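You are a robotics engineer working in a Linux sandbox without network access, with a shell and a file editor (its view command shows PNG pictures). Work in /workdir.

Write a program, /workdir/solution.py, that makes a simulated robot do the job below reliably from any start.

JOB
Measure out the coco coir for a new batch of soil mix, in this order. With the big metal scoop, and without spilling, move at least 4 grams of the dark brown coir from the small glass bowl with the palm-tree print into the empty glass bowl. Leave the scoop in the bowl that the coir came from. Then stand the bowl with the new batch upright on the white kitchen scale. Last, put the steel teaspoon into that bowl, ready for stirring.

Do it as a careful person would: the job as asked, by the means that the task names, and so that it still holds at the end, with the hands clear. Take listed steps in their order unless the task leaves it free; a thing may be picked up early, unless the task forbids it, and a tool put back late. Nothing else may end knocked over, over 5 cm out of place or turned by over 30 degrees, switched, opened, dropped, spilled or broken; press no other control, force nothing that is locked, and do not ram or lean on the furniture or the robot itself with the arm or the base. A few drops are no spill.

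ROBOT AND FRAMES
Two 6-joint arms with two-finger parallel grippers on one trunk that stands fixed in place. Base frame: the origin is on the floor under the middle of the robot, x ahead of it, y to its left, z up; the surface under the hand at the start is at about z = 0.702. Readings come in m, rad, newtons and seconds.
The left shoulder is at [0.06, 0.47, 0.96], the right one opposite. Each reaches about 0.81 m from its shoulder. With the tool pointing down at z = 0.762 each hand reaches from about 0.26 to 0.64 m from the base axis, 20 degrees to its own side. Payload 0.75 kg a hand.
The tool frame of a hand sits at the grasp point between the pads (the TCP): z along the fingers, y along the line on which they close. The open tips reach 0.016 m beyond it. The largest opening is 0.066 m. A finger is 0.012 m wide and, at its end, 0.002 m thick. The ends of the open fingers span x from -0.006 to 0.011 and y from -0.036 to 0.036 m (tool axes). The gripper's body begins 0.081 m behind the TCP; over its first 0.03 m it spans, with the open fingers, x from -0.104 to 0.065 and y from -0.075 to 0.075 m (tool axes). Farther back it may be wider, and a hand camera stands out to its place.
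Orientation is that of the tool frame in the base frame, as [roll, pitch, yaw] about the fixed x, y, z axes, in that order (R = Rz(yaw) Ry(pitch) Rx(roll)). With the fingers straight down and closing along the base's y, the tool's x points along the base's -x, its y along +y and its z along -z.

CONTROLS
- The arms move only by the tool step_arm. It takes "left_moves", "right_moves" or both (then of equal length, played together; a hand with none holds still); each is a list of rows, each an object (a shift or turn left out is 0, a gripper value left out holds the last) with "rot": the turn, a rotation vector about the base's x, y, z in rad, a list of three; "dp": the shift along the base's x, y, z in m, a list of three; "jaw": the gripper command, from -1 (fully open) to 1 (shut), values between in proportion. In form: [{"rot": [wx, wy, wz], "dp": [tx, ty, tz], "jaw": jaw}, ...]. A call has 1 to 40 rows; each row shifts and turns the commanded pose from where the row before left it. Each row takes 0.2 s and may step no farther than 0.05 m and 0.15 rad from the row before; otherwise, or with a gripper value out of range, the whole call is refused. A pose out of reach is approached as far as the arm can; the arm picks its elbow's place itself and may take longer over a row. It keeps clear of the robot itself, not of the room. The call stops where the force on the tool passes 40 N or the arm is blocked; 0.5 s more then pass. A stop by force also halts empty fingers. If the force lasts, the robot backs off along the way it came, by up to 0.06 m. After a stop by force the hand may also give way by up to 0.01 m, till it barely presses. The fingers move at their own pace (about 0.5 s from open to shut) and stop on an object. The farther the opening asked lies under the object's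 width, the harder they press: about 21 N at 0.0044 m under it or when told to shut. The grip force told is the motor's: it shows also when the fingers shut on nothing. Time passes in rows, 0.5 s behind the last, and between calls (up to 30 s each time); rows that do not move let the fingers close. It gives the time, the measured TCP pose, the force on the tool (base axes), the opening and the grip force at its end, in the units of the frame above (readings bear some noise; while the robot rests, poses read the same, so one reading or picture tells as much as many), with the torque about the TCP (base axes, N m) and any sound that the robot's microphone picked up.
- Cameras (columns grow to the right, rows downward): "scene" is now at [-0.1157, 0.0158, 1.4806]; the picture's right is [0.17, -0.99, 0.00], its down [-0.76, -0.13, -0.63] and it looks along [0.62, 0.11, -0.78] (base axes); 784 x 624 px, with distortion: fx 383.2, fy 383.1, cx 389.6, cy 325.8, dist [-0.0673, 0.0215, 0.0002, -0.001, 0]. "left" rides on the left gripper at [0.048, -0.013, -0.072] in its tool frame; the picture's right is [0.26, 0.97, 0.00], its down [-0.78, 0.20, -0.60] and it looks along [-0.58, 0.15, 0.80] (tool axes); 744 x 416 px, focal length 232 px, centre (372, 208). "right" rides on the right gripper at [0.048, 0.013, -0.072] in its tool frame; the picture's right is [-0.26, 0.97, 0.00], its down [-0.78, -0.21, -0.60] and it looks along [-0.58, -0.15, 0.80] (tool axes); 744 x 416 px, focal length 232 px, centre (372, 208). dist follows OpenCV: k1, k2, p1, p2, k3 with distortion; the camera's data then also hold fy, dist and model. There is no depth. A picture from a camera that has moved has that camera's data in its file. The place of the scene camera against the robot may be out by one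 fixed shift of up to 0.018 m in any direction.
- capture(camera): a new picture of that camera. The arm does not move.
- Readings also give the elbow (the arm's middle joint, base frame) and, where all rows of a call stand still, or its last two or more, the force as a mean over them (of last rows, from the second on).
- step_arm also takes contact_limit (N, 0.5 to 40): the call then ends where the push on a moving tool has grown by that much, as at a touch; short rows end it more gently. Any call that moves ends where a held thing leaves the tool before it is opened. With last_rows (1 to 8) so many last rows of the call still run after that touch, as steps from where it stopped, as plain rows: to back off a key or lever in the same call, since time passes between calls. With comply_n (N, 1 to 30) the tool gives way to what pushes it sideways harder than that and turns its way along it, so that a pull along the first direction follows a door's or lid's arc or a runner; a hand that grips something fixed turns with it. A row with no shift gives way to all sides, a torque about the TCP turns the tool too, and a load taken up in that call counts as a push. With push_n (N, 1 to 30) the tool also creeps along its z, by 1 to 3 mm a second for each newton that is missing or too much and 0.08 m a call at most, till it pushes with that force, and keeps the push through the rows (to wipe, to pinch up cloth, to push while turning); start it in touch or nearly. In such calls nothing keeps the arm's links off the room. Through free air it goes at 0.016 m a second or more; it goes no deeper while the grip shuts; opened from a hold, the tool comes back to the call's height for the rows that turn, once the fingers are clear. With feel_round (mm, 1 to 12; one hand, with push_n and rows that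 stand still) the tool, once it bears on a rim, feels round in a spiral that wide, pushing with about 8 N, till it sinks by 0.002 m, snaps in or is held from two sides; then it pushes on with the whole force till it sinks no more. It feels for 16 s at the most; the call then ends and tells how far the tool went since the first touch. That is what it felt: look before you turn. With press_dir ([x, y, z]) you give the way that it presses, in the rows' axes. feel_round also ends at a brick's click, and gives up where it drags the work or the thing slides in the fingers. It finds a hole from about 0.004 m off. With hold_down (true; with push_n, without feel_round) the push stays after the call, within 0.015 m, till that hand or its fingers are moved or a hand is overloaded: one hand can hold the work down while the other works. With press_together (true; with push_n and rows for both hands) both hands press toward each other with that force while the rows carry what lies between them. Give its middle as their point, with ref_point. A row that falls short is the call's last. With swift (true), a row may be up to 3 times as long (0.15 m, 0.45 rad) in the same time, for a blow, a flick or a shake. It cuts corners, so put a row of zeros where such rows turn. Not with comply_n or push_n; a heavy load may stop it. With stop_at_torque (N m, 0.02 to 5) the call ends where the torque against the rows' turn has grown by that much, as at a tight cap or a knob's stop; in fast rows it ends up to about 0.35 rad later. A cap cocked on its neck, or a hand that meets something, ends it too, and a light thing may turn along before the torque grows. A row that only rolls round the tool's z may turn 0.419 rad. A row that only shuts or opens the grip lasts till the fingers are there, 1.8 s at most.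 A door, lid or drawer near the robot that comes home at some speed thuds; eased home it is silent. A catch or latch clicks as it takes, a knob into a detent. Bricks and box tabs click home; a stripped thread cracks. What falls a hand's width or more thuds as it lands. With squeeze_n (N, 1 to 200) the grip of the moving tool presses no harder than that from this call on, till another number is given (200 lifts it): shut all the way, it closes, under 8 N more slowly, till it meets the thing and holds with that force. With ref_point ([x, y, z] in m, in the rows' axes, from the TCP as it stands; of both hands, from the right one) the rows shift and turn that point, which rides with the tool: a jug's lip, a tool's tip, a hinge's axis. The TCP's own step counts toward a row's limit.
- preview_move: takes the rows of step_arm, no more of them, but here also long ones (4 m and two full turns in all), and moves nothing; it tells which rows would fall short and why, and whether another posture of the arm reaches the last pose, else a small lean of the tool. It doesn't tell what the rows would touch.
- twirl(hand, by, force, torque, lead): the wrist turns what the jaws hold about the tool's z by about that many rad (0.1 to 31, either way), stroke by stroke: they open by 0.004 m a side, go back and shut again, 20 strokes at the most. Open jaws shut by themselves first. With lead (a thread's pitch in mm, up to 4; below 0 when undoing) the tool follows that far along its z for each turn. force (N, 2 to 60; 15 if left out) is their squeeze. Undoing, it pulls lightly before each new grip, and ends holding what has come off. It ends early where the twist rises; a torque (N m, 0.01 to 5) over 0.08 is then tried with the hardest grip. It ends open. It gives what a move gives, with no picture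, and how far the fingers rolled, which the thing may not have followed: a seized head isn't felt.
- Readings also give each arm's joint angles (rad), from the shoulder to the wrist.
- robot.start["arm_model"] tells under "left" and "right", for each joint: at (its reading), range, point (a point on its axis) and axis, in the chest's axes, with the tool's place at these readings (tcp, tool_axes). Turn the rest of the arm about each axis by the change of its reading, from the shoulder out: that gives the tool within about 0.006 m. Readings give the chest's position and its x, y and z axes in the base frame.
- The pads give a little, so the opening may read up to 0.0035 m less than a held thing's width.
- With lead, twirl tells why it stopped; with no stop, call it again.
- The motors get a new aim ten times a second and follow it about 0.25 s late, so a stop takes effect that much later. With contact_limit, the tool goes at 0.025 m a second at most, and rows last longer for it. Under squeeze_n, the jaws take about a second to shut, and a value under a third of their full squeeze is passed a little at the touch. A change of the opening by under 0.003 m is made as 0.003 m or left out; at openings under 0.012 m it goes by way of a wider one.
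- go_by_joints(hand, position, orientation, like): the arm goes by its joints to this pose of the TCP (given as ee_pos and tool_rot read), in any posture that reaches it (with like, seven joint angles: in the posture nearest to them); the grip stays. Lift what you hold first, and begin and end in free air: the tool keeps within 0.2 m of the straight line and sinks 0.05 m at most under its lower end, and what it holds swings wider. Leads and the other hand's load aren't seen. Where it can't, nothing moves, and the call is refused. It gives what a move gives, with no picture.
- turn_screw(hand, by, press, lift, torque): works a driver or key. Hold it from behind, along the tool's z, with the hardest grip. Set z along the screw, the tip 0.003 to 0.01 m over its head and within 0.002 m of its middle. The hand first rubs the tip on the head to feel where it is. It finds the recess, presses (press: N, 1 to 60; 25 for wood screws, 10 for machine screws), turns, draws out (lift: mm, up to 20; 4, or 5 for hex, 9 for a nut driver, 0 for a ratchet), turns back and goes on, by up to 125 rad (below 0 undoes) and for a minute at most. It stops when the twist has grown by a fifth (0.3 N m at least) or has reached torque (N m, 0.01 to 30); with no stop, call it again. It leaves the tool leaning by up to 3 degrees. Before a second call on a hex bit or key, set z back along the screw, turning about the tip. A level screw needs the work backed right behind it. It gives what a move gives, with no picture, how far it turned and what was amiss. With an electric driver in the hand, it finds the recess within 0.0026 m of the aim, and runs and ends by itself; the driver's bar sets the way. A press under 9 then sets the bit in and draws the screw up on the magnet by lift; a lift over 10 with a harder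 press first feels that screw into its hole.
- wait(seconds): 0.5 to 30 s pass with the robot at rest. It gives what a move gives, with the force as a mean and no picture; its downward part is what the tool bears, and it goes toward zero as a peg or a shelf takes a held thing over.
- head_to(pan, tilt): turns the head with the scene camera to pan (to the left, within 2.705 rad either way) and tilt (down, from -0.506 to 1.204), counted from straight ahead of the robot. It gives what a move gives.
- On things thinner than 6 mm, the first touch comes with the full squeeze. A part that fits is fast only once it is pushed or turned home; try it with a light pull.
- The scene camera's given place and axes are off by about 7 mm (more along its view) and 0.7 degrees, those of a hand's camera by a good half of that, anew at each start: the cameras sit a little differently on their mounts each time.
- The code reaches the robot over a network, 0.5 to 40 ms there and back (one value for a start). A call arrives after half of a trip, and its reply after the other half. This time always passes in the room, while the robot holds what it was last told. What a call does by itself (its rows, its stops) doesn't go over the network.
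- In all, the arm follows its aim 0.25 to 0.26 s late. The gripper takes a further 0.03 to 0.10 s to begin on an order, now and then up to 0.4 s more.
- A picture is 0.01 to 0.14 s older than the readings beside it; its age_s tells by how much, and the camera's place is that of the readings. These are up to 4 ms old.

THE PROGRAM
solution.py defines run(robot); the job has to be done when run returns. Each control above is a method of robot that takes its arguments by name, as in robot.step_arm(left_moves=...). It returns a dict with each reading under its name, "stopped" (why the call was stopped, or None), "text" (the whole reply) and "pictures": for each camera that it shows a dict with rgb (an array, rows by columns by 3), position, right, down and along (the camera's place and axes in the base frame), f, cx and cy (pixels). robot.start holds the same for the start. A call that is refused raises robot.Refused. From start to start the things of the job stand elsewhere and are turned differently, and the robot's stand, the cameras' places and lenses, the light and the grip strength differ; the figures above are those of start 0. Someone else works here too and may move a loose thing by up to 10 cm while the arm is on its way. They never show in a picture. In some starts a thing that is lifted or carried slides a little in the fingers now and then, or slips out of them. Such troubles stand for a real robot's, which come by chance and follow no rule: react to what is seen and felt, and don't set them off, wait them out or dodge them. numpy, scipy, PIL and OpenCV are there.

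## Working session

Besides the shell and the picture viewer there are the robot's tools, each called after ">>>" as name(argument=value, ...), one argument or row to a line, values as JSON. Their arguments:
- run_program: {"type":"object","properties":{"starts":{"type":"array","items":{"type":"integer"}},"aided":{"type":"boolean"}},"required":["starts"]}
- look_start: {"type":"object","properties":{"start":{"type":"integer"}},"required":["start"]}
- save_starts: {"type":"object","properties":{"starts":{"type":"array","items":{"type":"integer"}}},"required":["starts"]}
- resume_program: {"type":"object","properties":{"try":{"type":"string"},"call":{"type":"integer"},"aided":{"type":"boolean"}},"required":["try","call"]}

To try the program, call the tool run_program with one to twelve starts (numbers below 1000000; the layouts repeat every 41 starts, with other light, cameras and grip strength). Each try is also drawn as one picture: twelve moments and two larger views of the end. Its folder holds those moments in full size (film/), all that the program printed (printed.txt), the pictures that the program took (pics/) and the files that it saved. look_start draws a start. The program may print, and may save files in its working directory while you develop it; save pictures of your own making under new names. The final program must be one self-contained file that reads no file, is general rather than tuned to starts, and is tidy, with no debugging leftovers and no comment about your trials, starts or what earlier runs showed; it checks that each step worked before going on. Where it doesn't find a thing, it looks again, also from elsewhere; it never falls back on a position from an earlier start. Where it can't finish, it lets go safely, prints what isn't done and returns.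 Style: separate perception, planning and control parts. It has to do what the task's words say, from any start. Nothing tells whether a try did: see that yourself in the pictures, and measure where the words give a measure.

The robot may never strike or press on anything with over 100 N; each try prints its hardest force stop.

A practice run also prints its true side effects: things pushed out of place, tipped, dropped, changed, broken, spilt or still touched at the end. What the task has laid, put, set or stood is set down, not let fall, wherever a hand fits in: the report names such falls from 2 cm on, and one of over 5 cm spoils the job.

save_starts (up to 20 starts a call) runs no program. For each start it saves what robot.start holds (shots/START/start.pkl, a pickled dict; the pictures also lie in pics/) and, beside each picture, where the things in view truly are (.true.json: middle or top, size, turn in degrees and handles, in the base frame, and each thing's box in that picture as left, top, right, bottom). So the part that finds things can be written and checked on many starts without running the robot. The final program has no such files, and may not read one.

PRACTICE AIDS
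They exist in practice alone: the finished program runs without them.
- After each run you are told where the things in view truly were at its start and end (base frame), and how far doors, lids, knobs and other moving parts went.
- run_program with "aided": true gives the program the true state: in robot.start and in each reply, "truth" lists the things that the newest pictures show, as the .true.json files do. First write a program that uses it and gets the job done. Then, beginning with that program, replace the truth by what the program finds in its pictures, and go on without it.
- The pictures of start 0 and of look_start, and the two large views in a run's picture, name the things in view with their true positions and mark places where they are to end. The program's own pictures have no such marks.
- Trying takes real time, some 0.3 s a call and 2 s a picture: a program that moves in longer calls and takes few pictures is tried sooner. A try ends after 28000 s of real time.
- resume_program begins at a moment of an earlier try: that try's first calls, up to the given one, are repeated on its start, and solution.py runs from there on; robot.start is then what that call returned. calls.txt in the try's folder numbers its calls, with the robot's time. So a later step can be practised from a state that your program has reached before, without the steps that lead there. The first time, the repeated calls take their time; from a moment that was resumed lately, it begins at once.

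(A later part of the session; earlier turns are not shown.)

>>> run_program(
  starts=[4,5,8,9,10,11,15,18],
  aided=true,
)

```text
start 4: the program ran to its end; ended at 561 s after 273 calls; force stops 0; side effects: none; picture: runs/022_start4/film.png
truly, at the start (base frame, m): flour scoop middle [0.263, -0.176, 0.723], turned 87.0 degrees; small palm-print bowl middle [0.46, -0.152, 0.738], turned 120.0 degrees; medium palm-print bowl middle [0.381, 0.055, 0.742], turned -2.0 degrees; kitchen scale pan top [0.388, 0.24, 0.72], turned -90.0 degrees; teaspoon middle [0.588, 0.11, 0.709], turned -135.0 degrees; kitchen scale middle [0.37, 0.24, 0.711], turned -90.0 degrees; kitchen scale tare button middle [0.284, 0.185, 0.721], slid to -0.0 (shut 0.0, open 0.002); small nursery pot middle [0.545, -0.32, 0.744], turned -90.0 degrees; plain glass tumbler middle [0.565, 0.425, 0.745], turned -20.0 degrees; small flamingo bowl middle [0.66, 0.295, 0.738], turned -35.0 degrees
truly, at the end (base frame, m): flour scoop middle [0.463, -0.204, 0.79], turned -88.0 degrees; small palm-print bowl middle [0.46, -0.152, 0.738], turned 120.0 degrees; medium palm-print bowl middle [0.387, 0.239, 0.76], turned -1.0 degrees; kitchen scale pan top [0.388, 0.24, 0.72], turned -90.0 degrees; teaspoon middle [0.374, 0.239, 0.759], turned -1.0 degrees; wooden spoon middle [0.3, -0.6, 0.71], turned -90.0 degrees; plain glass tumbler middle [0.565, 0.425, 0.745], turned -20.0 degrees; measuring jug middle [0.55, -0.75, 0.774], turned -70.0 degrees; small nursery pot middle [0.545, -0.32, 0.744], turned -90.0 degrees; kitchen scale middle [0.37, 0.24, 0.711], turned -90.0 degrees
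truly, parts that move: kitchen scale tare button slides from 0 (shut) to 2 (open) mm: -0 at the start, -0 to -0 on the way, -0 at the end; left table drawer slides from 0 (shut) to 300 (open) mm: 0 at the start, 0 to 0 on the way, 0 at the end
g=5.6 g=7.3

start 5: the program ran to its end; ended at 515 s after 248 calls; force stops 0; side effects: spilled 7 ml or g; something was spilt; picture: runs/022_start5/film.png
truly, at the start (base frame, m): flour scoop middle [0.235, -0.21, 0.723], turned -124.0 degrees; small palm-print bowl middle [0.46, -0.17, 0.738], turned -90.0 degrees; medium palm-print bowl middle [0.37, 0.0, 0.742], turned -90.0 degrees; kitchen scale pan top [0.338, 0.19, 0.72], turned -90.0 degrees; teaspoon middle [0.578, 0.045, 0.709], turned 21.0 degrees; kitchen scale tare button middle [0.234, 0.135, 0.721], slid to -0.0 (shut 0.0, open 0.002); kitchen scale middle [0.32, 0.19, 0.711], turned -90.0 degrees; small nursery pot middle [0.495, -0.37, 0.744], turned -90.0 degrees
truly, at the end (base frame, m): flour scoop middle [0.278, -0.351, 0.723], turned -54.0 degrees; small palm-print bowl middle [0.468, -0.19, 0.738], turned -90.0 degrees; medium palm-print bowl middle [0.35, 0.046, 0.742], turned -103.0 degrees; kitchen scale pan top [0.338, 0.191, 0.72], turned -90.0 degrees; teaspoon middle [0.578, 0.045, 0.709], turned 21.0 degrees; small nursery pot middle [0.495, -0.37, 0.744], turned -90.0 degrees; wooden spoon middle [0.25, -0.65, 0.71], turned -90.0 degrees; plain glass tumbler middle [0.515, 0.375, 0.745], turned -20.0 degrees; measuring jug middle [0.5, -0.8, 0.774], turned -70.0 degrees
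truly, parts that move: kitchen scale tare button slides from 0 (shut) to 2 (open) mm: -0 at the start, -0 to -0 on the way, -0 at the end
T: 122 the scoop isn't seen in the hand
T: 133 the scoop isn't seen in the hand
T: 144 the scoop isn't seen in the hand
T: 155 the scoop isn't seen in the hand
T: 166 the scoop isn't seen in the hand
T: 177 the scoop isn't seen in the hand
T: 188 the scoop isn't seen in the hand
T: 199 the scoop isn't seen in the hand
T: 210 the scoop isn't seen in the hand
T: 221 the scoop isn't seen in the hand
T: 232 the scoop isn't seen in the hand
Stopped, since the scoop isn't seen in the hand. Not done: moving the coir into the empty bowl; leaving the scoop in the coir bowl; standing the batch on the scale; putting the teaspoon in.
T: 243 the scoop isn't seen in the hand

start 8: the program ran to its end; ended at 558 s after 272 calls; force stops 0; side effects: none; picture: runs/022_start8/film.png
truly, at the start (base frame, m): flour scoop middle [0.27, -0.291, 0.723], turned -81.0 degrees; small palm-print bowl middle [0.41, -0.17, 0.738], turned -90.0 degrees; medium palm-print bowl middle [0.32, 0.0, 0.742], turned -90.0 degrees; kitchen scale pan top [0.288, 0.19, 0.72], turned -90.0 degrees; teaspoon middle [0.493, 0.012, 0.709], turned -23.0 degrees; small nursery pot middle [0.445, -0.37, 0.744], turned -90.0 degrees; kitchen scale tare button middle [0.184, 0.135, 0.721], slid to -0.0 (shut 0.0, open 0.002); kitchen scale middle [0.27, 0.19, 0.711], turned -90.0 degrees; potted climbing plant middle [0.64, -0.32, 0.815], turned -90.0 degrees
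truly, at the end (base frame, m): flour scoop middle [0.378, -0.205, 0.787], turned -132.0 degrees; small palm-print bowl middle [0.411, -0.169, 0.738], turned -90.0 degrees; medium palm-print bowl middle [0.288, 0.19, 0.76], turned -90.0 degrees; kitchen scale pan top [0.288, 0.19, 0.72], turned -90.0 degrees; teaspoon middle [0.279, 0.198, 0.759], turned -46.0 degrees; small nursery pot middle [0.445, -0.37, 0.744], turned -90.0 degrees; plain glass tumbler middle [0.465, 0.375, 0.745], turned -20.0 degrees; wooden spoon middle [0.2, -0.65, 0.71], turned -90.0 degrees; measuring jug middle [0.45, -0.8, 0.774], turned -70.0 degrees; palm-print tumbler middle [0.59, 0.385, 0.745], turned 0.0 degrees; potted climbing plant middle [0.64, -0.32, 0.815], turned -90.0 degrees
truly, parts that move: kitchen scale tare button slides from 0 (shut) to 2 (open) mm: -0 at the start, -0 to -0 on the way, -0 at the end
g=4.9 g=7.4

start 9: the program ran to its end; ended at 467 s after 234 calls; force stops 0; side effects: none; picture: runs/022_start9/film.png
truly, at the start (base frame, m): flour scoop middle [0.249, -0.136, 0.723], turned 92.0 degrees; small palm-print bowl middle [0.51, -0.12, 0.738], turned -90.0 degrees; medium palm-print bowl middle [0.42, 0.05, 0.742], turned -90.0 degrees; kitchen scale pan top [0.388, 0.24, 0.72], turned -90.0 degrees; teaspoon middle [0.603, 0.103, 0.709], turned -33.0 degrees; kitchen scale tare button middle [0.284, 0.185, 0.721], slid to -0.0 (shut 0.0, open 0.002); kitchen scale middle [0.37, 0.24, 0.711], turned -90.0 degrees; small nursery pot middle [0.545, -0.32, 0.744], turned -90.0 degrees
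truly, at the end (base frame, m): flour scoop middle [0.533, -0.168, 0.79], turned -59.0 degrees; small palm-print bowl middle [0.51, -0.12, 0.738], turned -90.0 degrees; medium palm-print bowl middle [0.389, 0.24, 0.76], turned -94.0 degrees; kitchen scale pan top [0.388, 0.24, 0.72], turned -90.0 degrees; teaspoon middle [0.377, 0.247, 0.759], turned -23.0 degrees; wooden spoon middle [0.3, -0.6, 0.71], turned -90.0 degrees; plain glass tumbler middle [0.565, 0.425, 0.745], turned -20.0 degrees; small nursery pot middle [0.545, -0.32, 0.744], turned -90.0 degrees; measuring jug middle [0.55, -0.75, 0.774], turned -70.0 degrees
truly, parts that move: kitchen scale tare button slides from 0 (shut) to 2 (open) mm: -0 at the start, -0 to -0 on the way, -0 at the end
g=7.0

start 10: the program ran to its end; ended at 558 s after 275 calls; force stops 0; side effects: none; picture: runs/022_start10/film.png
truly, at the start (base frame, m): flour scoop middle [0.27, -0.4, 0.723], turned -86.0 degrees; small palm-print bowl middle [0.41, -0.22, 0.738], turned -90.0 degrees; medium palm-print bowl middle [0.32, -0.05, 0.742], turned -90.0 degrees; kitchen scale pan top [0.288, 0.14, 0.72], turned -90.0 degrees; teaspoon middle [0.497, -0.021, 0.709], turned -36.0 degrees; kitchen scale middle [0.27, 0.14, 0.711], turned -90.0 degrees; small nursery pot middle [0.445, -0.42, 0.744], turned -90.0 degrees; small flamingo bowl middle [0.56, 0.195, 0.738], turned -35.0 degrees; potted climbing plant middle [0.64, -0.37, 0.815], turned -90.0 degrees; plain glass tumbler middle [0.465, 0.325, 0.745], turned -20.0 degrees; paper cocktail parasol middle [0.771, 0.12, 0.83], turned -85.0 degrees
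truly, at the end (base frame, m): flour scoop middle [0.404, -0.268, 0.789], turned -103.0 degrees; small palm-print bowl middle [0.411, -0.218, 0.738], turned -90.0 degrees; medium palm-print bowl middle [0.288, 0.141, 0.76], turned -92.0 degrees; kitchen scale pan top [0.288, 0.14, 0.72], turned -90.0 degrees; teaspoon middle [0.284, 0.155, 0.759], turned -68.0 degrees; small nursery pot middle [0.445, -0.42, 0.744], turned -90.0 degrees; plain glass tumbler middle [0.465, 0.325, 0.745], turned -20.0 degrees; potted climbing plant middle [0.64, -0.37, 0.815], turned -90.0 degrees; wooden spoon middle [0.2, -0.7, 0.71], turned -90.0 degrees
truly, parts that move: kitchen scale tare button slides from 0 (shut) to 2 (open) mm: -0 at the start, -0 to -0 on the way, -0 at the end; plant mister bottle trigger turns from 0 (shut) to 20 (open) degrees: -0 at the start, -0 to -0 on the way, -0 at the end
T: 74 the scoop isn't where it was
g=8.9

start 11: the program ran to its end; ended at 550 s after 202 calls; force stops 0; side effects: none; picture: runs/022_start11/film.png
truly, at the start (base frame, m): flour scoop middle [0.293, -0.381, 0.723], turned 113.0 degrees; small palm-print bowl middle [0.46, -0.22, 0.738], turned -90.0 degrees; medium palm-print bowl middle [0.37, -0.05, 0.742], turned -90.0 degrees; kitchen scale pan top [0.338, 0.14, 0.72], turned -90.0 degrees; teaspoon middle [0.48, 0.05, 0.709], turned -90.0 degrees; kitchen scale middle [0.32, 0.14, 0.711], turned -90.0 degrees; kitchen scale tare button middle [0.234, 0.085, 0.721], slid to -0.0 (shut 0.0, open 0.002); small nursery pot middle [0.495, -0.42, 0.744], turned -90.0 degrees; potted climbing plant middle [0.69, -0.37, 0.815], turned -90.0 degrees; small flamingo bowl middle [0.61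, 0.195, 0.738], turned -35.0 degrees; plain glass tumbler middle [0.515, 0.325, 0.745], turned -20.0 degrees
truly, at the end (base frame, m): flour scoop middle [0.418, -0.193, 0.789], turned 152.0 degrees; small palm-print bowl middle [0.46, -0.22, 0.738], turned -90.0 degrees; medium palm-print bowl middle [0.37, -0.05, 0.742], turned -90.0 degrees; kitchen scale pan top [0.338, 0.14, 0.72], turned -90.0 degrees; teaspoon middle [0.48, 0.05, 0.709], turned -90.0 degrees; small nursery pot middle [0.495, -0.42, 0.744], turned -90.0 degrees; wooden spoon middle [0.25, -0.7, 0.71], turned -90.0 degrees; plain glass tumbler middle [0.515, 0.325, 0.745], turned -20.0 degrees
truly, parts that move: kitchen scale tare button slides from 0 (shut) to 2 (open) mm: -0 at the start, -0 to -0 on the way, -0 at the end
T: 106 no camera can get a view
T: 113 no camera can get a view
T: 120 no camera can get a view
T: 127 no camera can get a view
T: 134 no camera can get a view
T: 141 no camera can get a view
T: 148 no camera can get a view
T: 155 no camera can get a view
T: 162 no camera can get a view
T: 169 no camera can get a view
T: 176 no camera can get a view
T: 183 no camera can get a view
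Stopped, since no camera can get a view. Not done: moving the coir into the empty bowl; leaving the scoop in the coir bowl; standing the batch on the scale; putting the teaspoon in.

start 15: the program ran to its end; ended at 1143 s after 648 calls; force stops 0; side effects: none; picture: runs/022_start15/film.png
truly, at the start (base frame, m): flour scoop middle [0.274, -0.17, 0.723], turned -75.0 degrees; small palm-print bowl middle [0.51, -0.02, 0.738], turned -90.0 degrees; medium palm-print bowl middle [0.42, 0.15, 0.742], turned -90.0 degrees; kitchen scale pan top [0.388, 0.34, 0.72], turned -90.0 degrees; teaspoon middle [0.638, 0.153, 0.709], turned 103.0 degrees; small nursery pot middle [0.545, -0.22, 0.744], turned -90.0 degrees; kitchen scale tare button middle [0.284, 0.285, 0.721], slid to -0.0 (shut 0.0, open 0.002); kitchen scale middle [0.37, 0.34, 0.711], turned -90.0 degrees; potted climbing plant middle [0.74, -0.17, 0.815], turned -90.0 degrees
truly, at the end (base frame, m): flour scoop middle [0.274, -0.17, 0.723], turned -75.0 degrees; small palm-print bowl middle [0.51, -0.02, 0.738], turned -90.0 degrees; medium palm-print bowl middle [0.42, 0.15, 0.742], turned -90.0 degrees; kitchen scale pan top [0.388, 0.34, 0.72], turned -90.0 degrees; teaspoon middle [0.638, 0.153, 0.709], turned 103.0 degrees; wooden spoon middle [0.3, -0.5, 0.71], turned -90.0 degrees; kitchen scale middle [0.37, 0.34, 0.711], turned -90.0 degrees; measuring jug middle [0.55, -0.65, 0.774], turned -70.0 degrees; plain glass tumbler middle [0.565, 0.525, 0.745], turned -20.0 degrees; kitchen scale tare button middle [0.284, 0.285, 0.721], slid to -0.0 (shut 0.0, open 0.002)
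truly, parts that move: kitchen scale tare button slides from 0 (shut) to 2 (open) mm: -0 at the start, -0 to -0 on the way, -0 at the end; plant mister bottle trigger turns from 0 (shut) to 20 (open) degrees: -0 at the start, -0 to -0 on the way, -0 at the end; right table drawer slides from 0 (shut) to 300 (open) mm: 0 at the start, 0 to 0 on the way, 0 at the end; left table drawer slides from 0 (shut) to 300 (open) mm: 0 at the start, 0 to 0 on the way, 0 at the end
T: 54 the batch bowl can't be found
T: 108 the batch bowl can't be found
T: 162 the coir bowl can't be found
T: 216 the batch bowl can't be found
T: 270 the batch bowl can't be found
T: 324 the batch bowl can't be found
T: 378 the batch bowl can't be found
T: 432 the batch bowl can't be found
T: 486 the batch bowl can't be found
T: 540 the coir bowl can't be found
T: 594 the batch bowl can't be found
T: 648 the batch bowl can't be found
Stopped, since the batch bowl can't be found. Not done: finding the things; moving the coir into the empty bowl; leaving the scoop in the coir bowl; standing the batch on the scale; putting the teaspoon in.

start 18: the program ran to its end; ended at 575 s after 293 calls; force stops 0; side effects: none; picture: runs/022_start18/film.png
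truly, at the start (base frame, m): flour scoop middle [0.245, -0.155, 0.723], turned 17.0 degrees; small palm-print bowl middle [0.46, -0.07, 0.738], turned -90.0 degrees; medium palm-print bowl middle [0.37, 0.1, 0.742], turned -90.0 degrees; kitchen scale pan top [0.338, 0.29, 0.72], turned -90.0 degrees; teaspoon middle [0.583, 0.159, 0.709], turned 27.0 degrees; small nursery pot middle [0.495, -0.27, 0.744], turned -90.0 degrees; kitchen scale tare button middle [0.234, 0.235, 0.721], slid to -0.0 (shut 0.0, open 0.002); kitchen scale middle [0.32, 0.29, 0.711], turned -90.0 degrees; potted climbing plant middle [0.69, -0.22, 0.815], turned -90.0 degrees
truly, at the end (base frame, m): flour scoop middle [0.433, -0.112, 0.788], turned -117.0 degrees; small palm-print bowl middle [0.46, -0.07, 0.738], turned -90.0 degrees; medium palm-print bowl middle [0.336, 0.29, 0.76], turned -88.0 degrees; kitchen scale pan top [0.338, 0.29, 0.72], turned -90.0 degrees; teaspoon middle [0.322, 0.29, 0.76], turned -23.0 degrees; wooden spoon middle [0.25, -0.55, 0.71], turned -90.0 degrees; plain glass tumbler middle [0.515, 0.475, 0.745], turned -20.0 degrees; measuring jug middle [0.5, -0.7, 0.774], turned -70.0 degrees; kitchen scale middle [0.32, 0.29, 0.711], turned -90.0 degrees; small nursery pot middle [0.495, -0.27, 0.744], turned -90.0 degrees
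truly, parts that move: kitchen scale tare button slides from 0 (shut) to 2 (open) mm: -0 at the start, -0 to -0 on the way, -0 at the end
g=8.0
```

```bash
cd /workdir; ls; wc -l src/*; ls runs | tail -20; cat src/10_geometry.py
```

```text
__pycache__
dev
pics
runs
shots
solution.py
src
start0
view
  276 src/10_geometry.py
  236 src/15_shapes.py
  166 src/20_control.py
  100 src/30_calibration.py
  330 src/40_perception.py
  407 src/50_planning.py
  395 src/60_job.py
 1910 total
018_start4
018_start5
018_start6
019_start6
020_start2
020_start6
021_start2
021_start3
021_start4
021_start5
021_start6
021_start8
022_start10
022_start11
022_start15
022_start18
022_start4
022_start5
022_start8
022_start9
"""Measure out coco coir: scoop it into the empty bowl, leave the scoop in the
coir bowl, stand the new batch on the scale and put the teaspoon into it.

Parts: geometry, control, perception, planning, and the job that ties them together.
All lengths are in metres, all angles in radians, all poses in the base frame.
"""
from functools import lru_cache, partial

import cv2
import numpy as np
from scipy import ndimage
from scipy.sparse.csgraph import dijkstra
from scipy.spatial.distance import cdist
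from scipy.spatial.transform import Rotation

cv2.setNumThreads(1)

# =============================================================================
# Geometry
# =============================================================================

TABLE = 0.702
PLATE = np.array([[-0.5, -0.7, 0.765], [0.185, 0.7, 0.832]])
UP = np.array([0.0, 0.0, 1.0])
SIDES = ("right", "left")


class Trouble(Exception):
    """A step that could not be done."""


class NoWay(Trouble):
    """A step for which no move can be planned."""


def unit(v):
    v = np.asarray(v, float)
    return v / np.linalg.norm(v, axis=-1, keepdims=True)


def wrap(angle):
    return (angle + np.pi) % (2 * np.pi) - np.pi


def heading(angle):
    return np.stack([np.cos(angle), np.sin(angle), np.zeros(np.shape(angle))], -1)


def bearing(v):
    return np.arctan2(v[..., 1], v[..., 0])


def combinations(*values):
    """Every way to take one of each list, as one flat array for each list."""
    return [a.ravel() for a in np.meshgrid(*values, indexing="ij")]


def rot_about(axis, angle):
    i, j = (axis + 1) % 3, (axis + 2) % 3
    R = np.zeros(np.shape(angle) + (3, 3))
    R[..., axis, axis] = 1
    R[..., i, i] = R[..., j, j] = np.cos(angle)
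    R[..., j, i] = np.sin(angle)
    R[..., i, j] = -R[..., j, i]
    return R


rot_x, rot_y, rot_z = (partial(rot_about, axis) for axis in range(3))


def rot_exp(w):
    w = np.array(w, float)
    return Rotation.from_rotvec(w.reshape(-1, 3)).as_matrix().reshape(w.shape + (3,))


def rot_log(R):
    return Rotation.from_matrix(np.array(R).reshape(-1, 3, 3)).as_rotvec().reshape(R.shape[:-1])


def turned(R, v):
    return (R @ np.asarray(v, float)[..., None])[..., 0]


def back(R):
    return np.swapaxes(R, -1, -2)


class Pose:
    """A rigid transform, or a whole array of them: positions and rotation matrices."""

    def __init__(self, p=(0, 0, 0), R=np.eye(3)):
        self.shape = np.broadcast_shapes(np.shape(p)[:-1], np.shape(R)[:-2])
        self.p = np.zeros(self.shape + (3,)) + p
        self.R = np.zeros(self.shape + (3, 3)) + R

    @staticmethod
    def chain(*parts):
        """Single poses and rows of poses, joined to one row."""
        return Pose(np.concatenate([part.p.reshape(-1, 3) for part in parts]),
                    np.concatenate([part.R.reshape(-1, 3, 3) for part in parts]))

    @staticmethod
    def courses(*stages):
        """Arrays of poses, joined along a new last axis."""
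        shape = np.broadcast_shapes(*(stage.shape for stage in stages))
        return Pose(np.stack([np.broadcast_to(stage.p, shape + (3,)) for stage in stages], -2),
                    np.stack([np.broadcast_to(stage.R, shape + (3, 3)) for stage in stages], -3))

    def __getitem__(self, index):
        index = index if isinstance(index, tuple) else (index,)
        return Pose(self.p[index + (slice(None),)], self.R[index + (slice(None),) * 2])

    def __matmul__(self, other):
        return Pose(self.p + turned(self.R, other.p), self.R @ other.R)

    def inv(self):
        return Pose(-turned(back(self.R), self.p), back(self.R))

    def apply(self, points):
        moved = np.asarray(points, float) @ back(self.R)
        return moved + (self.p[..., None, :] if self.shape and np.ndim(points) > 1 else self.p)

    def shifted(self, shift):
        return Pose(self.p + shift, self.R)

    def nudged(self, change):
        """Shifted by the first three numbers and turned by the last three, in its own axes."""
        return self @ Pose(change[..., :3], rot_exp(change[..., 3:]))

    def toward(self, other, share):
        share = np.asarray(share, float)[..., None]
        turn = rot_exp(share * rot_log(other.R @ back(self.R)))
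        return Pose(self.p + share * (other.p - self.p), turn @ self.R)

    def gap(self, other):
        """Distance and angle to another pose."""
        return np.linalg.norm(other.p - self.p, axis=-1), np.linalg.norm(rot_log(other.R @ back(self.R)), axis=-1)


def in_steps(poses, step, turn):
    """A row of poses, with more put between them so that neighbours lie close."""
    dense = [poses[0]]
    for k in range(poses.shape[0] - 1):
        distance, angle = poses[k].gap(poses[k + 1])
        n = int(max(distance / step, angle / turn)) + 1
        dense.append(poses[k].toward(poses[k + 1], np.arange(1, n + 1) / n))
    return Pose.chain(*dense)


class Kinematics:
    """One arm's six joints, from the shoulder out."""

    UPPER, FORE, HAND, CRANK = 0.3059, 0.3, 0.1997, 0.1974

    def __init__(self, side, start):
        model = start["arm_model"][side]
        limits = np.delete(np.array(model["range"]), 2, axis=0)
        self.low, self.high = limits.T
        self.shoulder = np.array(start["chest position"]) + model["point"][1]
        self.sign = 1 if side == "right" else -1

    def links(self, joints):
        """The elbow's place, the wrist's place and the tool's pose."""
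        q = np.moveaxis(joints, -1, 0)
        waist = rot_z(self.sign * q[0])
        fore = waist @ rot_y(q[1] + q[2])
        R = fore @ rot_z(self.sign * q[3]) @ rot_y(q[4]) @ rot_z(self.sign * q[5])
        elbow = self.shoulder + (waist @ rot_y(q[1] + self.CRANK))[..., 2] * self.UPPER
        wrist = elbow + fore[..., 2] * self.FORE
        return elbow, wrist, Pose(wrist + R[..., 2] * self.HAND, R)

    def forward(self, joints):
        return self.links(joints)[2]

    def sag(self, q):
        """How far the joints give under the arm's own weight."""
        level, steep = np.sin(q[1] + q[2]), np.cos(q[1] + q[2])
        return np.array([0.0, 0.0156 * np.sin(q[1] + self.CRANK) + 0.0114 * level, 0.0054 * level,
                         -0.0087 * level * np.sin(q[3]) * np.sin(q[4]),
                         0.0042 * (steep * np.sin(q[4]) + level * np.cos(q[3]) * np.cos(q[4])), 0.0])

    def inverse(self, tool):
        """Joint angles with the elbow up and the wrist's bend positive; the elbow is straight if out of reach."""
        d = tool.p - tool.R[..., 2] * self.HAND - self.shoulder
        span = np.clip(np.linalg.norm(d, axis=-1), 0.02, self.UPPER + self.FORE - 1e-6)
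        rise = np.arctan2(np.hypot(d[..., 0], d[..., 1]), d[..., 2])
        upper = rise - np.arccos((self.UPPER**2 + span**2 - self.FORE**2) / (2 * self.UPPER * span))
        fore = rise + np.arccos((self.FORE**2 + span**2 - self.UPPER**2) / (2 * self.FORE * span))
        M = back(rot_z(bearing(d)) @ rot_y(fore)) @ tool.R
        return np.stack([self.sign * bearing(d), upper - self.CRANK, fore - upper + self.CRANK,
                         self.sign * np.arctan2(M[..., 1, 2], M[..., 0, 2]),
                         np.arccos(np.clip(M[..., 2, 2], -1, 1)),
                         self.sign * np.arctan2(M[..., 2, 1], -M[..., 2, 0])], -1)


class View:
    """A picture with its camera's pose and lens."""

    def __init__(self, picture, name):
        self.name = name
        self.rgb = picture["rgb"]
        u, _, vt = np.linalg.svd(np.column_stack([picture[k] for k in ("right", "down", "along")]))
        self.pose = Pose(picture["position"], u @ vt)
        self.lens = np.array([[picture["f"], 0, picture["cx"] - 0.5],
                              [0, picture.get("fy", picture["f"]), picture["cy"] - 0.5], [0, 0, 1]])
        self.dist = np.array(picture.get("dist", np.zeros(5)), float)
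        self.mount, self.joints = self.pose, None
        self.free = np.ones(self.rgb.shape[:2], np.float32)
        self.slack = np.full(3, 0.002)

    def project(self, points):
        """Pixels of the points; far outside the picture for those behind the camera."""
        c = (np.asarray(points, float) - self.pose.p) @ self.pose.R
        depth = np.maximum(c[..., 2], 1e-4)
        x, y = c[..., 0] / depth, c[..., 1] / depth
        if self.dist.any():
            k1, k2, p1, p2, k3 = self.dist
            r2 = np.minimum(x * x + y * y, 3.0)
            gain = 1 + r2 * (k1 + r2 * (k2 + r2 * k3))
            x, y = (x * gain + 2 * p1 * x * y + p2 * (r2 + 2 * x * x),
                    y * gain + p1 * (r2 + 2 * y * y) + 2 * p2 * x * y)
        pixels = np.stack([x, y], -1) * np.diag(self.lens)[:2] + self.lens[:2, 2]
        return np.where(c[..., 2:] > 1e-3, np.clip(pixels, -1e4, 1e4), -1e4)

    def rays(self, pixels):
        """Unit directions of the pixels in the camera's own axes."""
        flat = cv2.undistortPoints(np.asarray(pixels, float).reshape(-1, 1, 2), self.lens, self.dist)
        return unit(np.c_[flat[:, 0], np.ones(len(flat))])

    def silhouette(self, points):
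        """The pixels that the hull of the points covers, with a small border."""
        pixels, inside = self.project(points), np.zeros(self.free.shape, np.float32)
        if (pixels > -1e4).all():
            cv2.fillConvexPoly(inside, cv2.convexHull(pixels.astype(np.int32)), 1)
        return cv2.dilate(inside, np.ones((5, 5)))

    def hide(self, points):
        self.free *= 1 - self.silhouette(points)

    def hide_robot(self, cover):
        """Mark what the robot's base plate and a cover of balls hide."""
        height, width = self.free.shape
        pixels = np.stack(np.meshgrid(np.arange(1.5, width, 4), np.arange(1.5, height, 4)), -1)
        rays, middles = self.rays(pixels) @ self.pose.R.T, cover[:, :3] - self.pose.p
        grazing = (middles**2).sum(1) - cover[:, 3]**2
        hit = (rays @ middles.T > np.sqrt(np.where(grazing > 0, grazing, np.inf))).any(1)
        for z in PLATE[:, 2]:
            reach = (z - self.pose.p[2]) / rays[:, 2]
            hit |= (reach > 0) & (self.pose.p[0] + reach * rays[:, 0] < PLATE[1, 0] + 0.004)
        hidden = cv2.resize(hit.reshape(pixels.shape[:2]).astype(np.float32), (width, height))
        self.free *= cv2.dilate(hidden, np.ones((3, 3))) == 0

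    def sample(self, image, points):
        """The image's values where the points appear; zero outside it."""
        pixels = self.project(points).astype(np.float32)
        grid = pixels.reshape(-1, pixels.shape[-2], 2)
        values = cv2.remap(image, grid[..., 0], grid[..., 1], cv2.INTER_LINEAR)
        return values.reshape(pixels.shape[:-1] + image.shape[2:])

    def shows(self, points):
        return self.sample(self.free, points) > 0.99


class Grid:
    """A rectangle of the table seen from above: rows run along x, columns along y."""

    def __init__(self, x0, x1, y0, y1, cell):
        self.origin, self.cell = np.array([x0, y0]), cell
        self.x, self.y = np.meshgrid(np.arange(x0, x1, cell), np.arange(y0, y1, cell), indexing="ij")

    def points(self, z):
        return np.stack([self.x, self.y, np.full_like(self.x, z)], -1)

    def place(self, index):
        return self.origin + np.asarray(index) * self.cell
```

```bash
cd /workdir; cat src/15_shapes.py src/20_control.py
```

```text
# =============================================================================
# Shapes
#
# Each tells how far points lie from it, gives balls (x, y, z, radius) that cover it, and its outline
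# as an eye sees it: points, their tangents, and the side on which the picture shows more of its CUE.
# =============================================================================

def balls(points, radius):
    points = np.reshape(points, (-1, 3))
    return np.c_[points, np.broadcast_to(radius, len(points))]


def block(low, high, radius):
    """Balls that fill a box."""
    axes = [np.linspace(a + radius, b - radius, int((b - a - 2 * radius) / (1.5 * radius)) + 2)
            for a, b in zip(low, high)]
    return balls(np.column_stack(combinations(*axes)), radius)


def placed(pose, cover):
    return balls(pose.apply(cover[:, :3]), cover[:, 3])


def ball_distance(points, cover):
    nearest = np.full(points.shape[:-1], np.inf)
    for *middle, radius in cover:
        nearest = np.minimum(nearest, np.linalg.norm(points - middle, axis=-1) - radius)
    return nearest


def box_distance(points, low, high):
    beyond = np.maximum(np.asarray(low) - points, points - np.asarray(high))
    return np.linalg.norm(np.maximum(beyond, 0), axis=-1) + np.minimum(beyond.max(-1), 0)


def ring(radius, height, count):
    return heading(np.arange(count) * 2 * np.pi / count) * radius + UP * height


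def contour(corners, count):
    """Points at even steps along a line that has the thing on its left, with tangents and inward directions."""
    length = np.r_[0, np.cumsum(np.linalg.norm(np.diff(corners, axis=0), axis=1))]
    ends = np.column_stack([np.interp(np.linspace(0, length[-1], count + 1), length, c) for c in np.transpose(corners)])
    tangents = unit(np.diff(ends, axis=0))
    return np.array([(ends[1:] + ends[:-1]) / 2, tangents, np.cross(UP, tangents)])


def edge_line(stations):
    """The upper edge of a utensil, from its rear end round its tip and back."""
    return np.r_[stations[:, :3] * [1, -1, 1], stations[::-1, :3]]


class Bowl:
    """A round glass bowl; its frame lies under the middle of its foot."""

    WALL, FLOOR, REACH = 0.0035, 0.006, 0.09
    CUE, EDGES = "dark", {"dark": 1.0}

    def __init__(self, name, radius, height):
        self.name, self.radius, self.height = name, radius, height
        self.MIDDLE = UP * height * 0.7
        self.radii = radius * np.array([0.55, 0.76, 0.86, 0.945, 1.0])
        self.levels = height * np.array([0.0, 0.27, 0.48, 0.685, 1.0])
        self.hull = np.concatenate([ring(r, z, 24) for r, z in zip(self.radii, self.levels)])
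        self.balls = balls(self.hull, 0.0)
        r, z = np.meshgrid(np.arange(300) / 1000, np.arange(300) / 1000, indexing="ij")
        outer = np.interp(z, self.levels, self.radii)
        glass = (z <= height) & (r <= outer) & ((r >= outer - self.WALL) | (z <= self.FLOOR))
        self.table = ndimage.distance_transform_edt(~glass) / 1000

    def distance(self, points):
        r, z = np.hypot(points[..., 0], points[..., 1]), points[..., 2]
        return self.table[tuple(np.clip(v * 1000 + 0.5, 0, 299).astype(int) for v in (r, z))]

    def covers(self, point):
        return np.hypot(*point[:2]) < 0.7 * self.radius

    def outline(self, eye):
        """The rim; the glass under it looks dark."""
        outward = ring(1.0, 0.0, 96)
        wall = -UP - 0.18 * outward
        facing = (np.cross(np.cross(UP, outward), wall) * (eye - UP * self.height - self.radius * outward)).sum(1) < 0
        points = outward * (self.radius - np.where(facing, 0.003, 0.0))[:, None] + UP * self.height
        return points, np.cross(UP, outward), wall

    def lift(self, points, gap):
        """How far the points have to rise to lie that gap clear of the bowl."""
        r = np.hypot(points[..., 0], points[..., 1])
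        inside = np.interp(r + self.WALL + gap, self.radii, self.levels)
        surface = np.where(r < self.radius + gap, np.maximum(inside, self.FLOOR), 0.0)
        return (surface + gap - points[..., 2]).max(-1)


class Scoop:
    """The scoop; its frame lies where the handle meets the pan, x to the tip, z up."""

    name = "scoop"
    # Along the pan: x, half its width, the height of its rim and that of its keel.
    STATIONS = np.array([[0, 35.5, 10.5, -22.5], [40, 37.4, 10.7, -23.3], [70, 37.6, 10.0, -24.0],
                         [86, 37.3, 6.6, -24.0], [105, 35.6, -1.3, -23.3], [114, 31.0, -5.5, -22.5],
                         [121, 24.8, -9.2, -21.5], [128, 13.0, -16.0, -20.0], [131, 0.5, -18.9, -19.0]]) / 1000
    TIP = np.array([0.131, 0.0, -0.019])
    MIDDLE = np.array([0.02, 0.0, 0.0])
    LOAD = np.array([0.105, 0.0, -0.005])
    GRIP = np.array([-0.025, 0.0, 0.0])
    # Along the handle: x and its radius.
    HANDLE = np.array([[-91, 0], [-89.5, 5], [-86, 8], [-80, 9.8], [-68, 10.5], [-50, 9.3], [-35, 7.9], [-20, 7.5],
                       [-5, 8]]) / 1000
    LYING = Pose([0, 0, 0.0225])
    FACE = np.column_stack(combinations(np.linspace(0.02, 0.1, 6), [-0.015, 0, 0.015], [-0.01]))
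    REACH, CUE, EDGES = 0.14, "grey", {"grey": 1.0, "dark": 0.6}

    def __init__(self):
        stations = np.r_[np.arange(0, 0.12, 0.004), np.arange(0.12, 0.131, 0.002), 0.131]
        self.hull = np.concatenate([self.section(x, 13) for x in stations])
        self.handle_balls = balls(np.linspace([-0.08, 0, 0], [-0.01, 0, 0], 6), 0.01)
        self.balls = np.r_[balls([self.section(x, 7) for x in np.linspace(0, 0.13, 9)], 0.0), self.handle_balls]
        rim = edge_line(self.STATIONS)
        self.rim = np.concatenate([contour(rim, 72), contour(rim[[-1, 0]], 18)], 1)
        self.handle = contour(edge_line(np.c_[self.HANDLE[::-1] * [1, -1], 0 * self.HANDLE[:, 0]]), 40)

    def outline(self, eye):
        """The pan's rim, and the handle's sides as they face the eye."""
        return np.concatenate([self.rim, self.handle @ rot_x(np.arctan2(-eye[1], eye[2])).T], 1)

    def section(self, x, count):
        """Points across the pan, from rim to rim."""
        width, rim, keel = (np.interp(x, self.STATIONS[:, 0], column) for column in self.STATIONS.T[1:])
        radius = (width**2 + (rim - keel)**2) / (2 * (rim - keel))
        angle = np.linspace(-1, 1, count) * np.arctan2(width, radius - rim + keel)
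        return np.c_[np.full(count, x), radius * np.sin(angle), keel + radius * (1 - np.cos(angle))]

    def distance(self, points):
        return np.minimum(box_distance(points, [0, -0.037, -0.024], [0.13, 0.037, 0.011]),
                          box_distance(points, [-0.09, -0.008, -0.008], [0, 0.008, 0.008]))


class Spoon:
    """The teaspoon; its frame lies on the table under its middle, x to its bowl."""

    name = "teaspoon"
    # Along it: x, half its width, the height of its edge and that of its underside.
    STATIONS = np.array([[-70, 1.5, 2, 0], [-65, 4, 2.5, 0.5], [-45, 3.7, 5, 3], [-18, 2.8, 9, 7], [10, 2, 13, 11],
                         [23, 2.5, 13, 11], [29, 8, 11, 6], [37, 13, 9.5, 1.5], [47, 14.5, 8.5, 0],
                         [58, 12, 8, 1], [66, 7, 8, 4], [70, 1, 8, 7]]) / 1000
    MIDDLE = np.array([0.0, 0.0, 0.007])
    GRIP = np.array([-0.005, 0.0, 0.01])
    LYING = Pose()
    TIP = np.array([0.07, 0.0, 0.007])
    FACE = STATIONS[1:-1, :3] * [1, 0, 1]
    REACH, CUE, EDGES = 0.08, "grey", {"grey": 1.0}

    def __init__(self):
        x = np.linspace(-0.07, 0.07, 57)
        width, edge, keel = (np.interp(x, self.STATIONS[:, 0], column) for column in self.STATIONS.T[1:])
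        self.hull = np.r_[np.c_[x, width, edge], np.c_[x, -width, edge], np.c_[x, 0 * x, keel]]
        self.balls = balls(self.hull[::4], 0.0)
        self.edge = contour(edge_line(self.STATIONS), 90)

    def outline(self, eye):
        return self.edge

    def distance(self, points):
        return box_distance(points, [-0.07, -0.012, 0], [0.07, 0.012, 0.013])


class SpoonHandle(Spoon):
    """What shows of the teaspoon in a bowl: its handle, darker than the ground."""

    CUE, EDGES = "dark", {"dark": 1.0, "grey": 1.0}

    def outline(self, eye):
        return self.edge[:, self.edge[0, :, 0] < 0.02]


class Scale:
    """The kitchen scale; its frame lies under its middle, x from the display to the pan."""

    name = "scale"
    HALF = np.array([0.11, 0.085])
    MIDDLE = np.array([0.0, 0.0, 0.018])
    PAN = np.array([0.018, 0.0, 0.018])
    FACE = np.column_stack(combinations(np.linspace(-0.1, 0.1, 6), np.linspace(-0.075, 0.075, 5), [0.018]))
    REACH, CUE, EDGES = 0.145, "grey", {"grey": 1.0}

    def __init__(self):
        turn = np.radians(np.r_[0:91:30, 90:181:30, 180:271:30, 270:361:30])
        middles = np.repeat([[1, 1], [-1, 1], [-1, -1], [1, -1]], 4, 0) * (self.HALF - 0.016)
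        corners = np.c_[middles, np.full(16, 0.017)] + 0.016 * heading(turn)
        self.edge = contour(np.r_[corners, corners[:1]], 100)
        self.hull = np.r_[corners, corners * [1, 1, 0]]

    def outline(self, eye):
        """The upper edge; the lower one where the side faces the eye."""
        points, tangents, inward = self.edge
        return points - 0.013 * np.outer(((eye - points) * inward).sum(1) < 0, UP), tangents, inward

    def covers(self, point):
        return (np.abs(point[:2]) < self.HALF).all()

    def distance(self, points):
        return box_distance(points, [*-self.HALF, 0], [*self.HALF, self.PAN[2]])


class Hand:
    """The gripper, in the tool's frame."""

    # Along a finger: z, its radius there, and x of the two balls that cover it.
    FINGER = np.array([[12, 3, -3, 8], [3, 4.5, -2, 8], [-10, 6.5, -2, 10], [-25, 10, -2, 13],
                       [-45, 14, -3, 22], [-65, 18, -3, 22]]) / 1000
    BODY = np.r_[block([-0.04, -0.08, -0.14], [0.045, 0.08, -0.078], 0.022),
                 block([-0.11, -0.027, -0.13], [-0.03, 0.027, -0.076], 0.018),
                 balls([[0.045, 0, -0.088]], 0.026), balls([[0, 0, -0.16], [0, 0, -0.2]], 0.045)]
    BULK = np.array([[0, 0, -0.03, 0.05], [0, 0.04, -0.1, 0.06], [0, -0.04, -0.1, 0.06],
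                     [-0.07, 0, -0.1, 0.05], [0, 0, -0.18, 0.055]])

    def wedges(self, opening):
        """Corners whose hull covers each finger as the hand's own camera sees it."""
        corners = np.array([[x, y + opening / 2, z] for z, front, rear, thick in
                            [(0.017, 0.012, -0.007, 0.004), (-0.025, 0.022, -0.013, 0.017), (-0.064, 0.015, -0.02, 0.08)]
                            for x in (front, rear) for y in (-0.0005, thick)])
        return corners, corners * [1, -1, 1]

    def tips(self, opening):
        return np.column_stack(combinations([-0.006, 0.011], np.array([-1, 1]) * (opening / 2 + 0.002), [0.016]))

    def fingers(self, opening):
        return np.array([[x, side * (opening / 2 + radius), z, radius]
                         for side in (1, -1) for z, radius, *across in self.FINGER for x in across])


COIR_BOWL = Bowl("coir bowl", 0.072, 0.073)
BATCH_BOWL = Bowl("batch bowl", 0.085, 0.081)
SCOOP, SPOON, SPOON_HANDLE, SCALE, HAND = Scoop(), Spoon(), SpoonHandle(), Scale(), Hand()

# =============================================================================
# Control
# =============================================================================

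PARKED = np.array([-0.15, -0.35, 1.9, 0.0, 1.5, 0.0])
FULL_OPENING = 0.066


class Arm:
    """Moves one arm along paths of true joint angles.

    The true angles are the read ones plus offsets that calibration finds. The joints sag under
    the arm's weight and trail by their friction, so the command leads by that much.
    """

    PLAY = np.array([0.0022, 0.017, 0.0065, 0.002, 0.003, 0.0016])

    def __init__(self, rig, side):
        self.rig, self.side = rig, side
        self.kin = Kinematics(side, rig.reading)
        self.offsets = np.zeros(6)
        self.base_error = np.zeros(3)
        self.mount_error = np.zeros(6)
        self.way = np.zeros(6)
        self.anchor()
        self.camera = View(rig.reading["pictures"][side], side)
        self.camera.pose = self.read_pose().inv() @ self.camera.pose
        for wedge in HAND.wedges(FULL_OPENING):
            self.camera.hide(wedge)

    def read(self, name):
        return self.rig.reading[f"{self.side}_{name}"]

    def read_pose(self):
        return Pose(self.read("ee_pos"), Rotation.from_euler("xyz", self.read("tool_rot")).as_matrix())

    def read_joints(self):
        return self.kin.inverse(self.read_pose())

    def joints(self):
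        return self.read_joints() + self.offsets

    def target(self):
        """The joint angles that were last asked for."""
        return self.goal + self.offsets

    def forward(self, q):
        return self.kin.forward(q).shifted(self.base_error)

    def pose(self):
        return self.forward(self.joints())

    def inverse(self, tool):
        return self.kin.inverse(tool.shifted(-self.base_error))

    def room(self, q):
        """How far the joints are from their ends, from a straight elbow and a straight wrist."""
        read = q - self.offsets
        low = np.maximum(self.kin.low, [-np.inf, -np.inf, 0.55, -np.inf, 0.15, -np.inf])
        return np.minimum(read - low, self.kin.high - read).min(-1)

    def bulk(self):
        """A few large balls that cover the whole arm."""
        elbow, wrist, tool = self.kin.links(self.joints())
        return np.r_[balls(np.linspace(self.kin.shoulder, elbow, 5), 0.07), balls(np.linspace(elbow, wrist, 7), 0.05),
                     placed(tool, HAND.BULK)]

    def cover(self, with_hand):
        """Balls that cover the arm closely."""
        elbow, wrist, tool = self.kin.links(self.joints())
        links = np.r_[balls(np.linspace(self.kin.shoulder, elbow, 8), 0.045), balls(np.linspace(elbow, wrist, 10), 0.038)]
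        return np.r_[links, placed(tool, np.r_[HAND.fingers(self.opening()), HAND.BODY])] if with_hand else links

    def opening(self):
        return self.read("opening")

    def command(self, q):
        """The pose to ask for so that the joints come to rest at these readings."""
        return self.kin.forward(q - self.kin.sag(q) + self.way * self.PLAY)

    def anchor(self):
        """Reckon from the present reading what pose the arm was last told."""
        self.goal = self.read_joints()
        self.aim = self.command(self.goal)

    def _rows_to(self, read_goal):
        self.way = np.clip(self.way + (read_goal - self.goal) / 0.004, -1, 1)
        self.goal = read_goal
        aim = self.command(read_goal)
        distance, angle = self.aim.gap(aim)
        n = int(max(distance / 0.048, angle / 0.145)) + 1
        row = {"dp": ((aim.p - self.aim.p) / n).tolist(), "rot": (rot_log(aim.R @ self.aim.R.T) / n).tolist()}
        self.aim = aim
        return [dict(row) for _ in range(n)]

    def _send(self, rows, **options):
        for k in range(0, len(rows), 40):
            self.rig.reading = self.rig.robot.step_arm(**{f"{self.side}_moves": rows[k:k + 40]}, **options)
            stopped = self.rig.reading["stopped"] or ("out of reach" in self.rig.reading["text"] and "it fell short")
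            if stopped:
                self.way = np.zeros(6)
                self.anchor()
                raise Trouble(f"the {self.side} arm stopped: {stopped}")

    def follow(self, path, **options):
        """Play the joint angles, one set to a row."""
        self._send([row for q in path for row in self._rows_to(q - self.offsets)], **options)

    def glide(self, path, speed=0.035, turn=0.12):
        """Go straight in joint space from each set of joint angles to the next."""
        dense, here = [], self.target()
        for q in path:
            distance = self.forward(here).gap(self.forward(q))[0]
            n = int(max(distance / speed, np.abs(q - here).max() / turn)) + 1
            dense += [here + (q - here) * (k + 1) / n for k in range(n)]
            here = q
        self.follow(dense + [here])
        self.anchor()

    def settle(self):
        """Come to rest in free air, so that the next move makes up for what the last one missed."""
        self.rig.reading = self.rig.robot.wait(seconds=0.5)
        self.anchor()

    def grip(self, width, **options):
        """Move the fingers to an opening; zero shuts them on whatever lies between."""
        jaw = float(np.clip(1 - 2 * width / FULL_OPENING, -1, 1))
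        self._send([{"jaw": jaw}, {"jaw": jaw}], **options)


class Rig:
    """The robot's two arms and three cameras."""

    def __init__(self, robot):
        self.robot = robot
        self.reading = robot.start
        self.arms = {side: Arm(self, side) for side in SIDES}
        self.scene_error = np.zeros(6)

    def aim_head(self, pan, tilt):
        self.reading = self.robot.head_to(pan=pan, tilt=tilt)

    def look(self, name):
        """A new picture, with the camera's pose as calibration has it and the robot's own parts masked."""
        arm = self.arms.get(name)
        if arm:
            self.reading = self.robot.wait(seconds=0.5)
        view = View(self.robot.capture(camera=name)["pictures"][name], name)
        if arm:
            view.joints = arm.read_joints()
            view.mount = arm.kin.forward(view.joints).inv() @ view.pose
        self.place_camera(view)
        view.hide_robot(np.concatenate([other.cover(other is not arm) for other in self.arms.values()]))
        if arm:
            for wedge in HAND.wedges(arm.opening() + (0.012 if arm.opening() < 0.02 else 0)):
                view.hide((view.pose @ view.mount.inv()).apply(wedge))
        return view

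    def place_camera(self, view):
        if view.name in SIDES:
            arm = self.arms[view.name]
            view.pose = arm.forward(view.joints + arm.offsets).nudged(arm.mount_error) @ view.mount
        else:
            view.pose = view.mount.nudged(self.scene_error)
```

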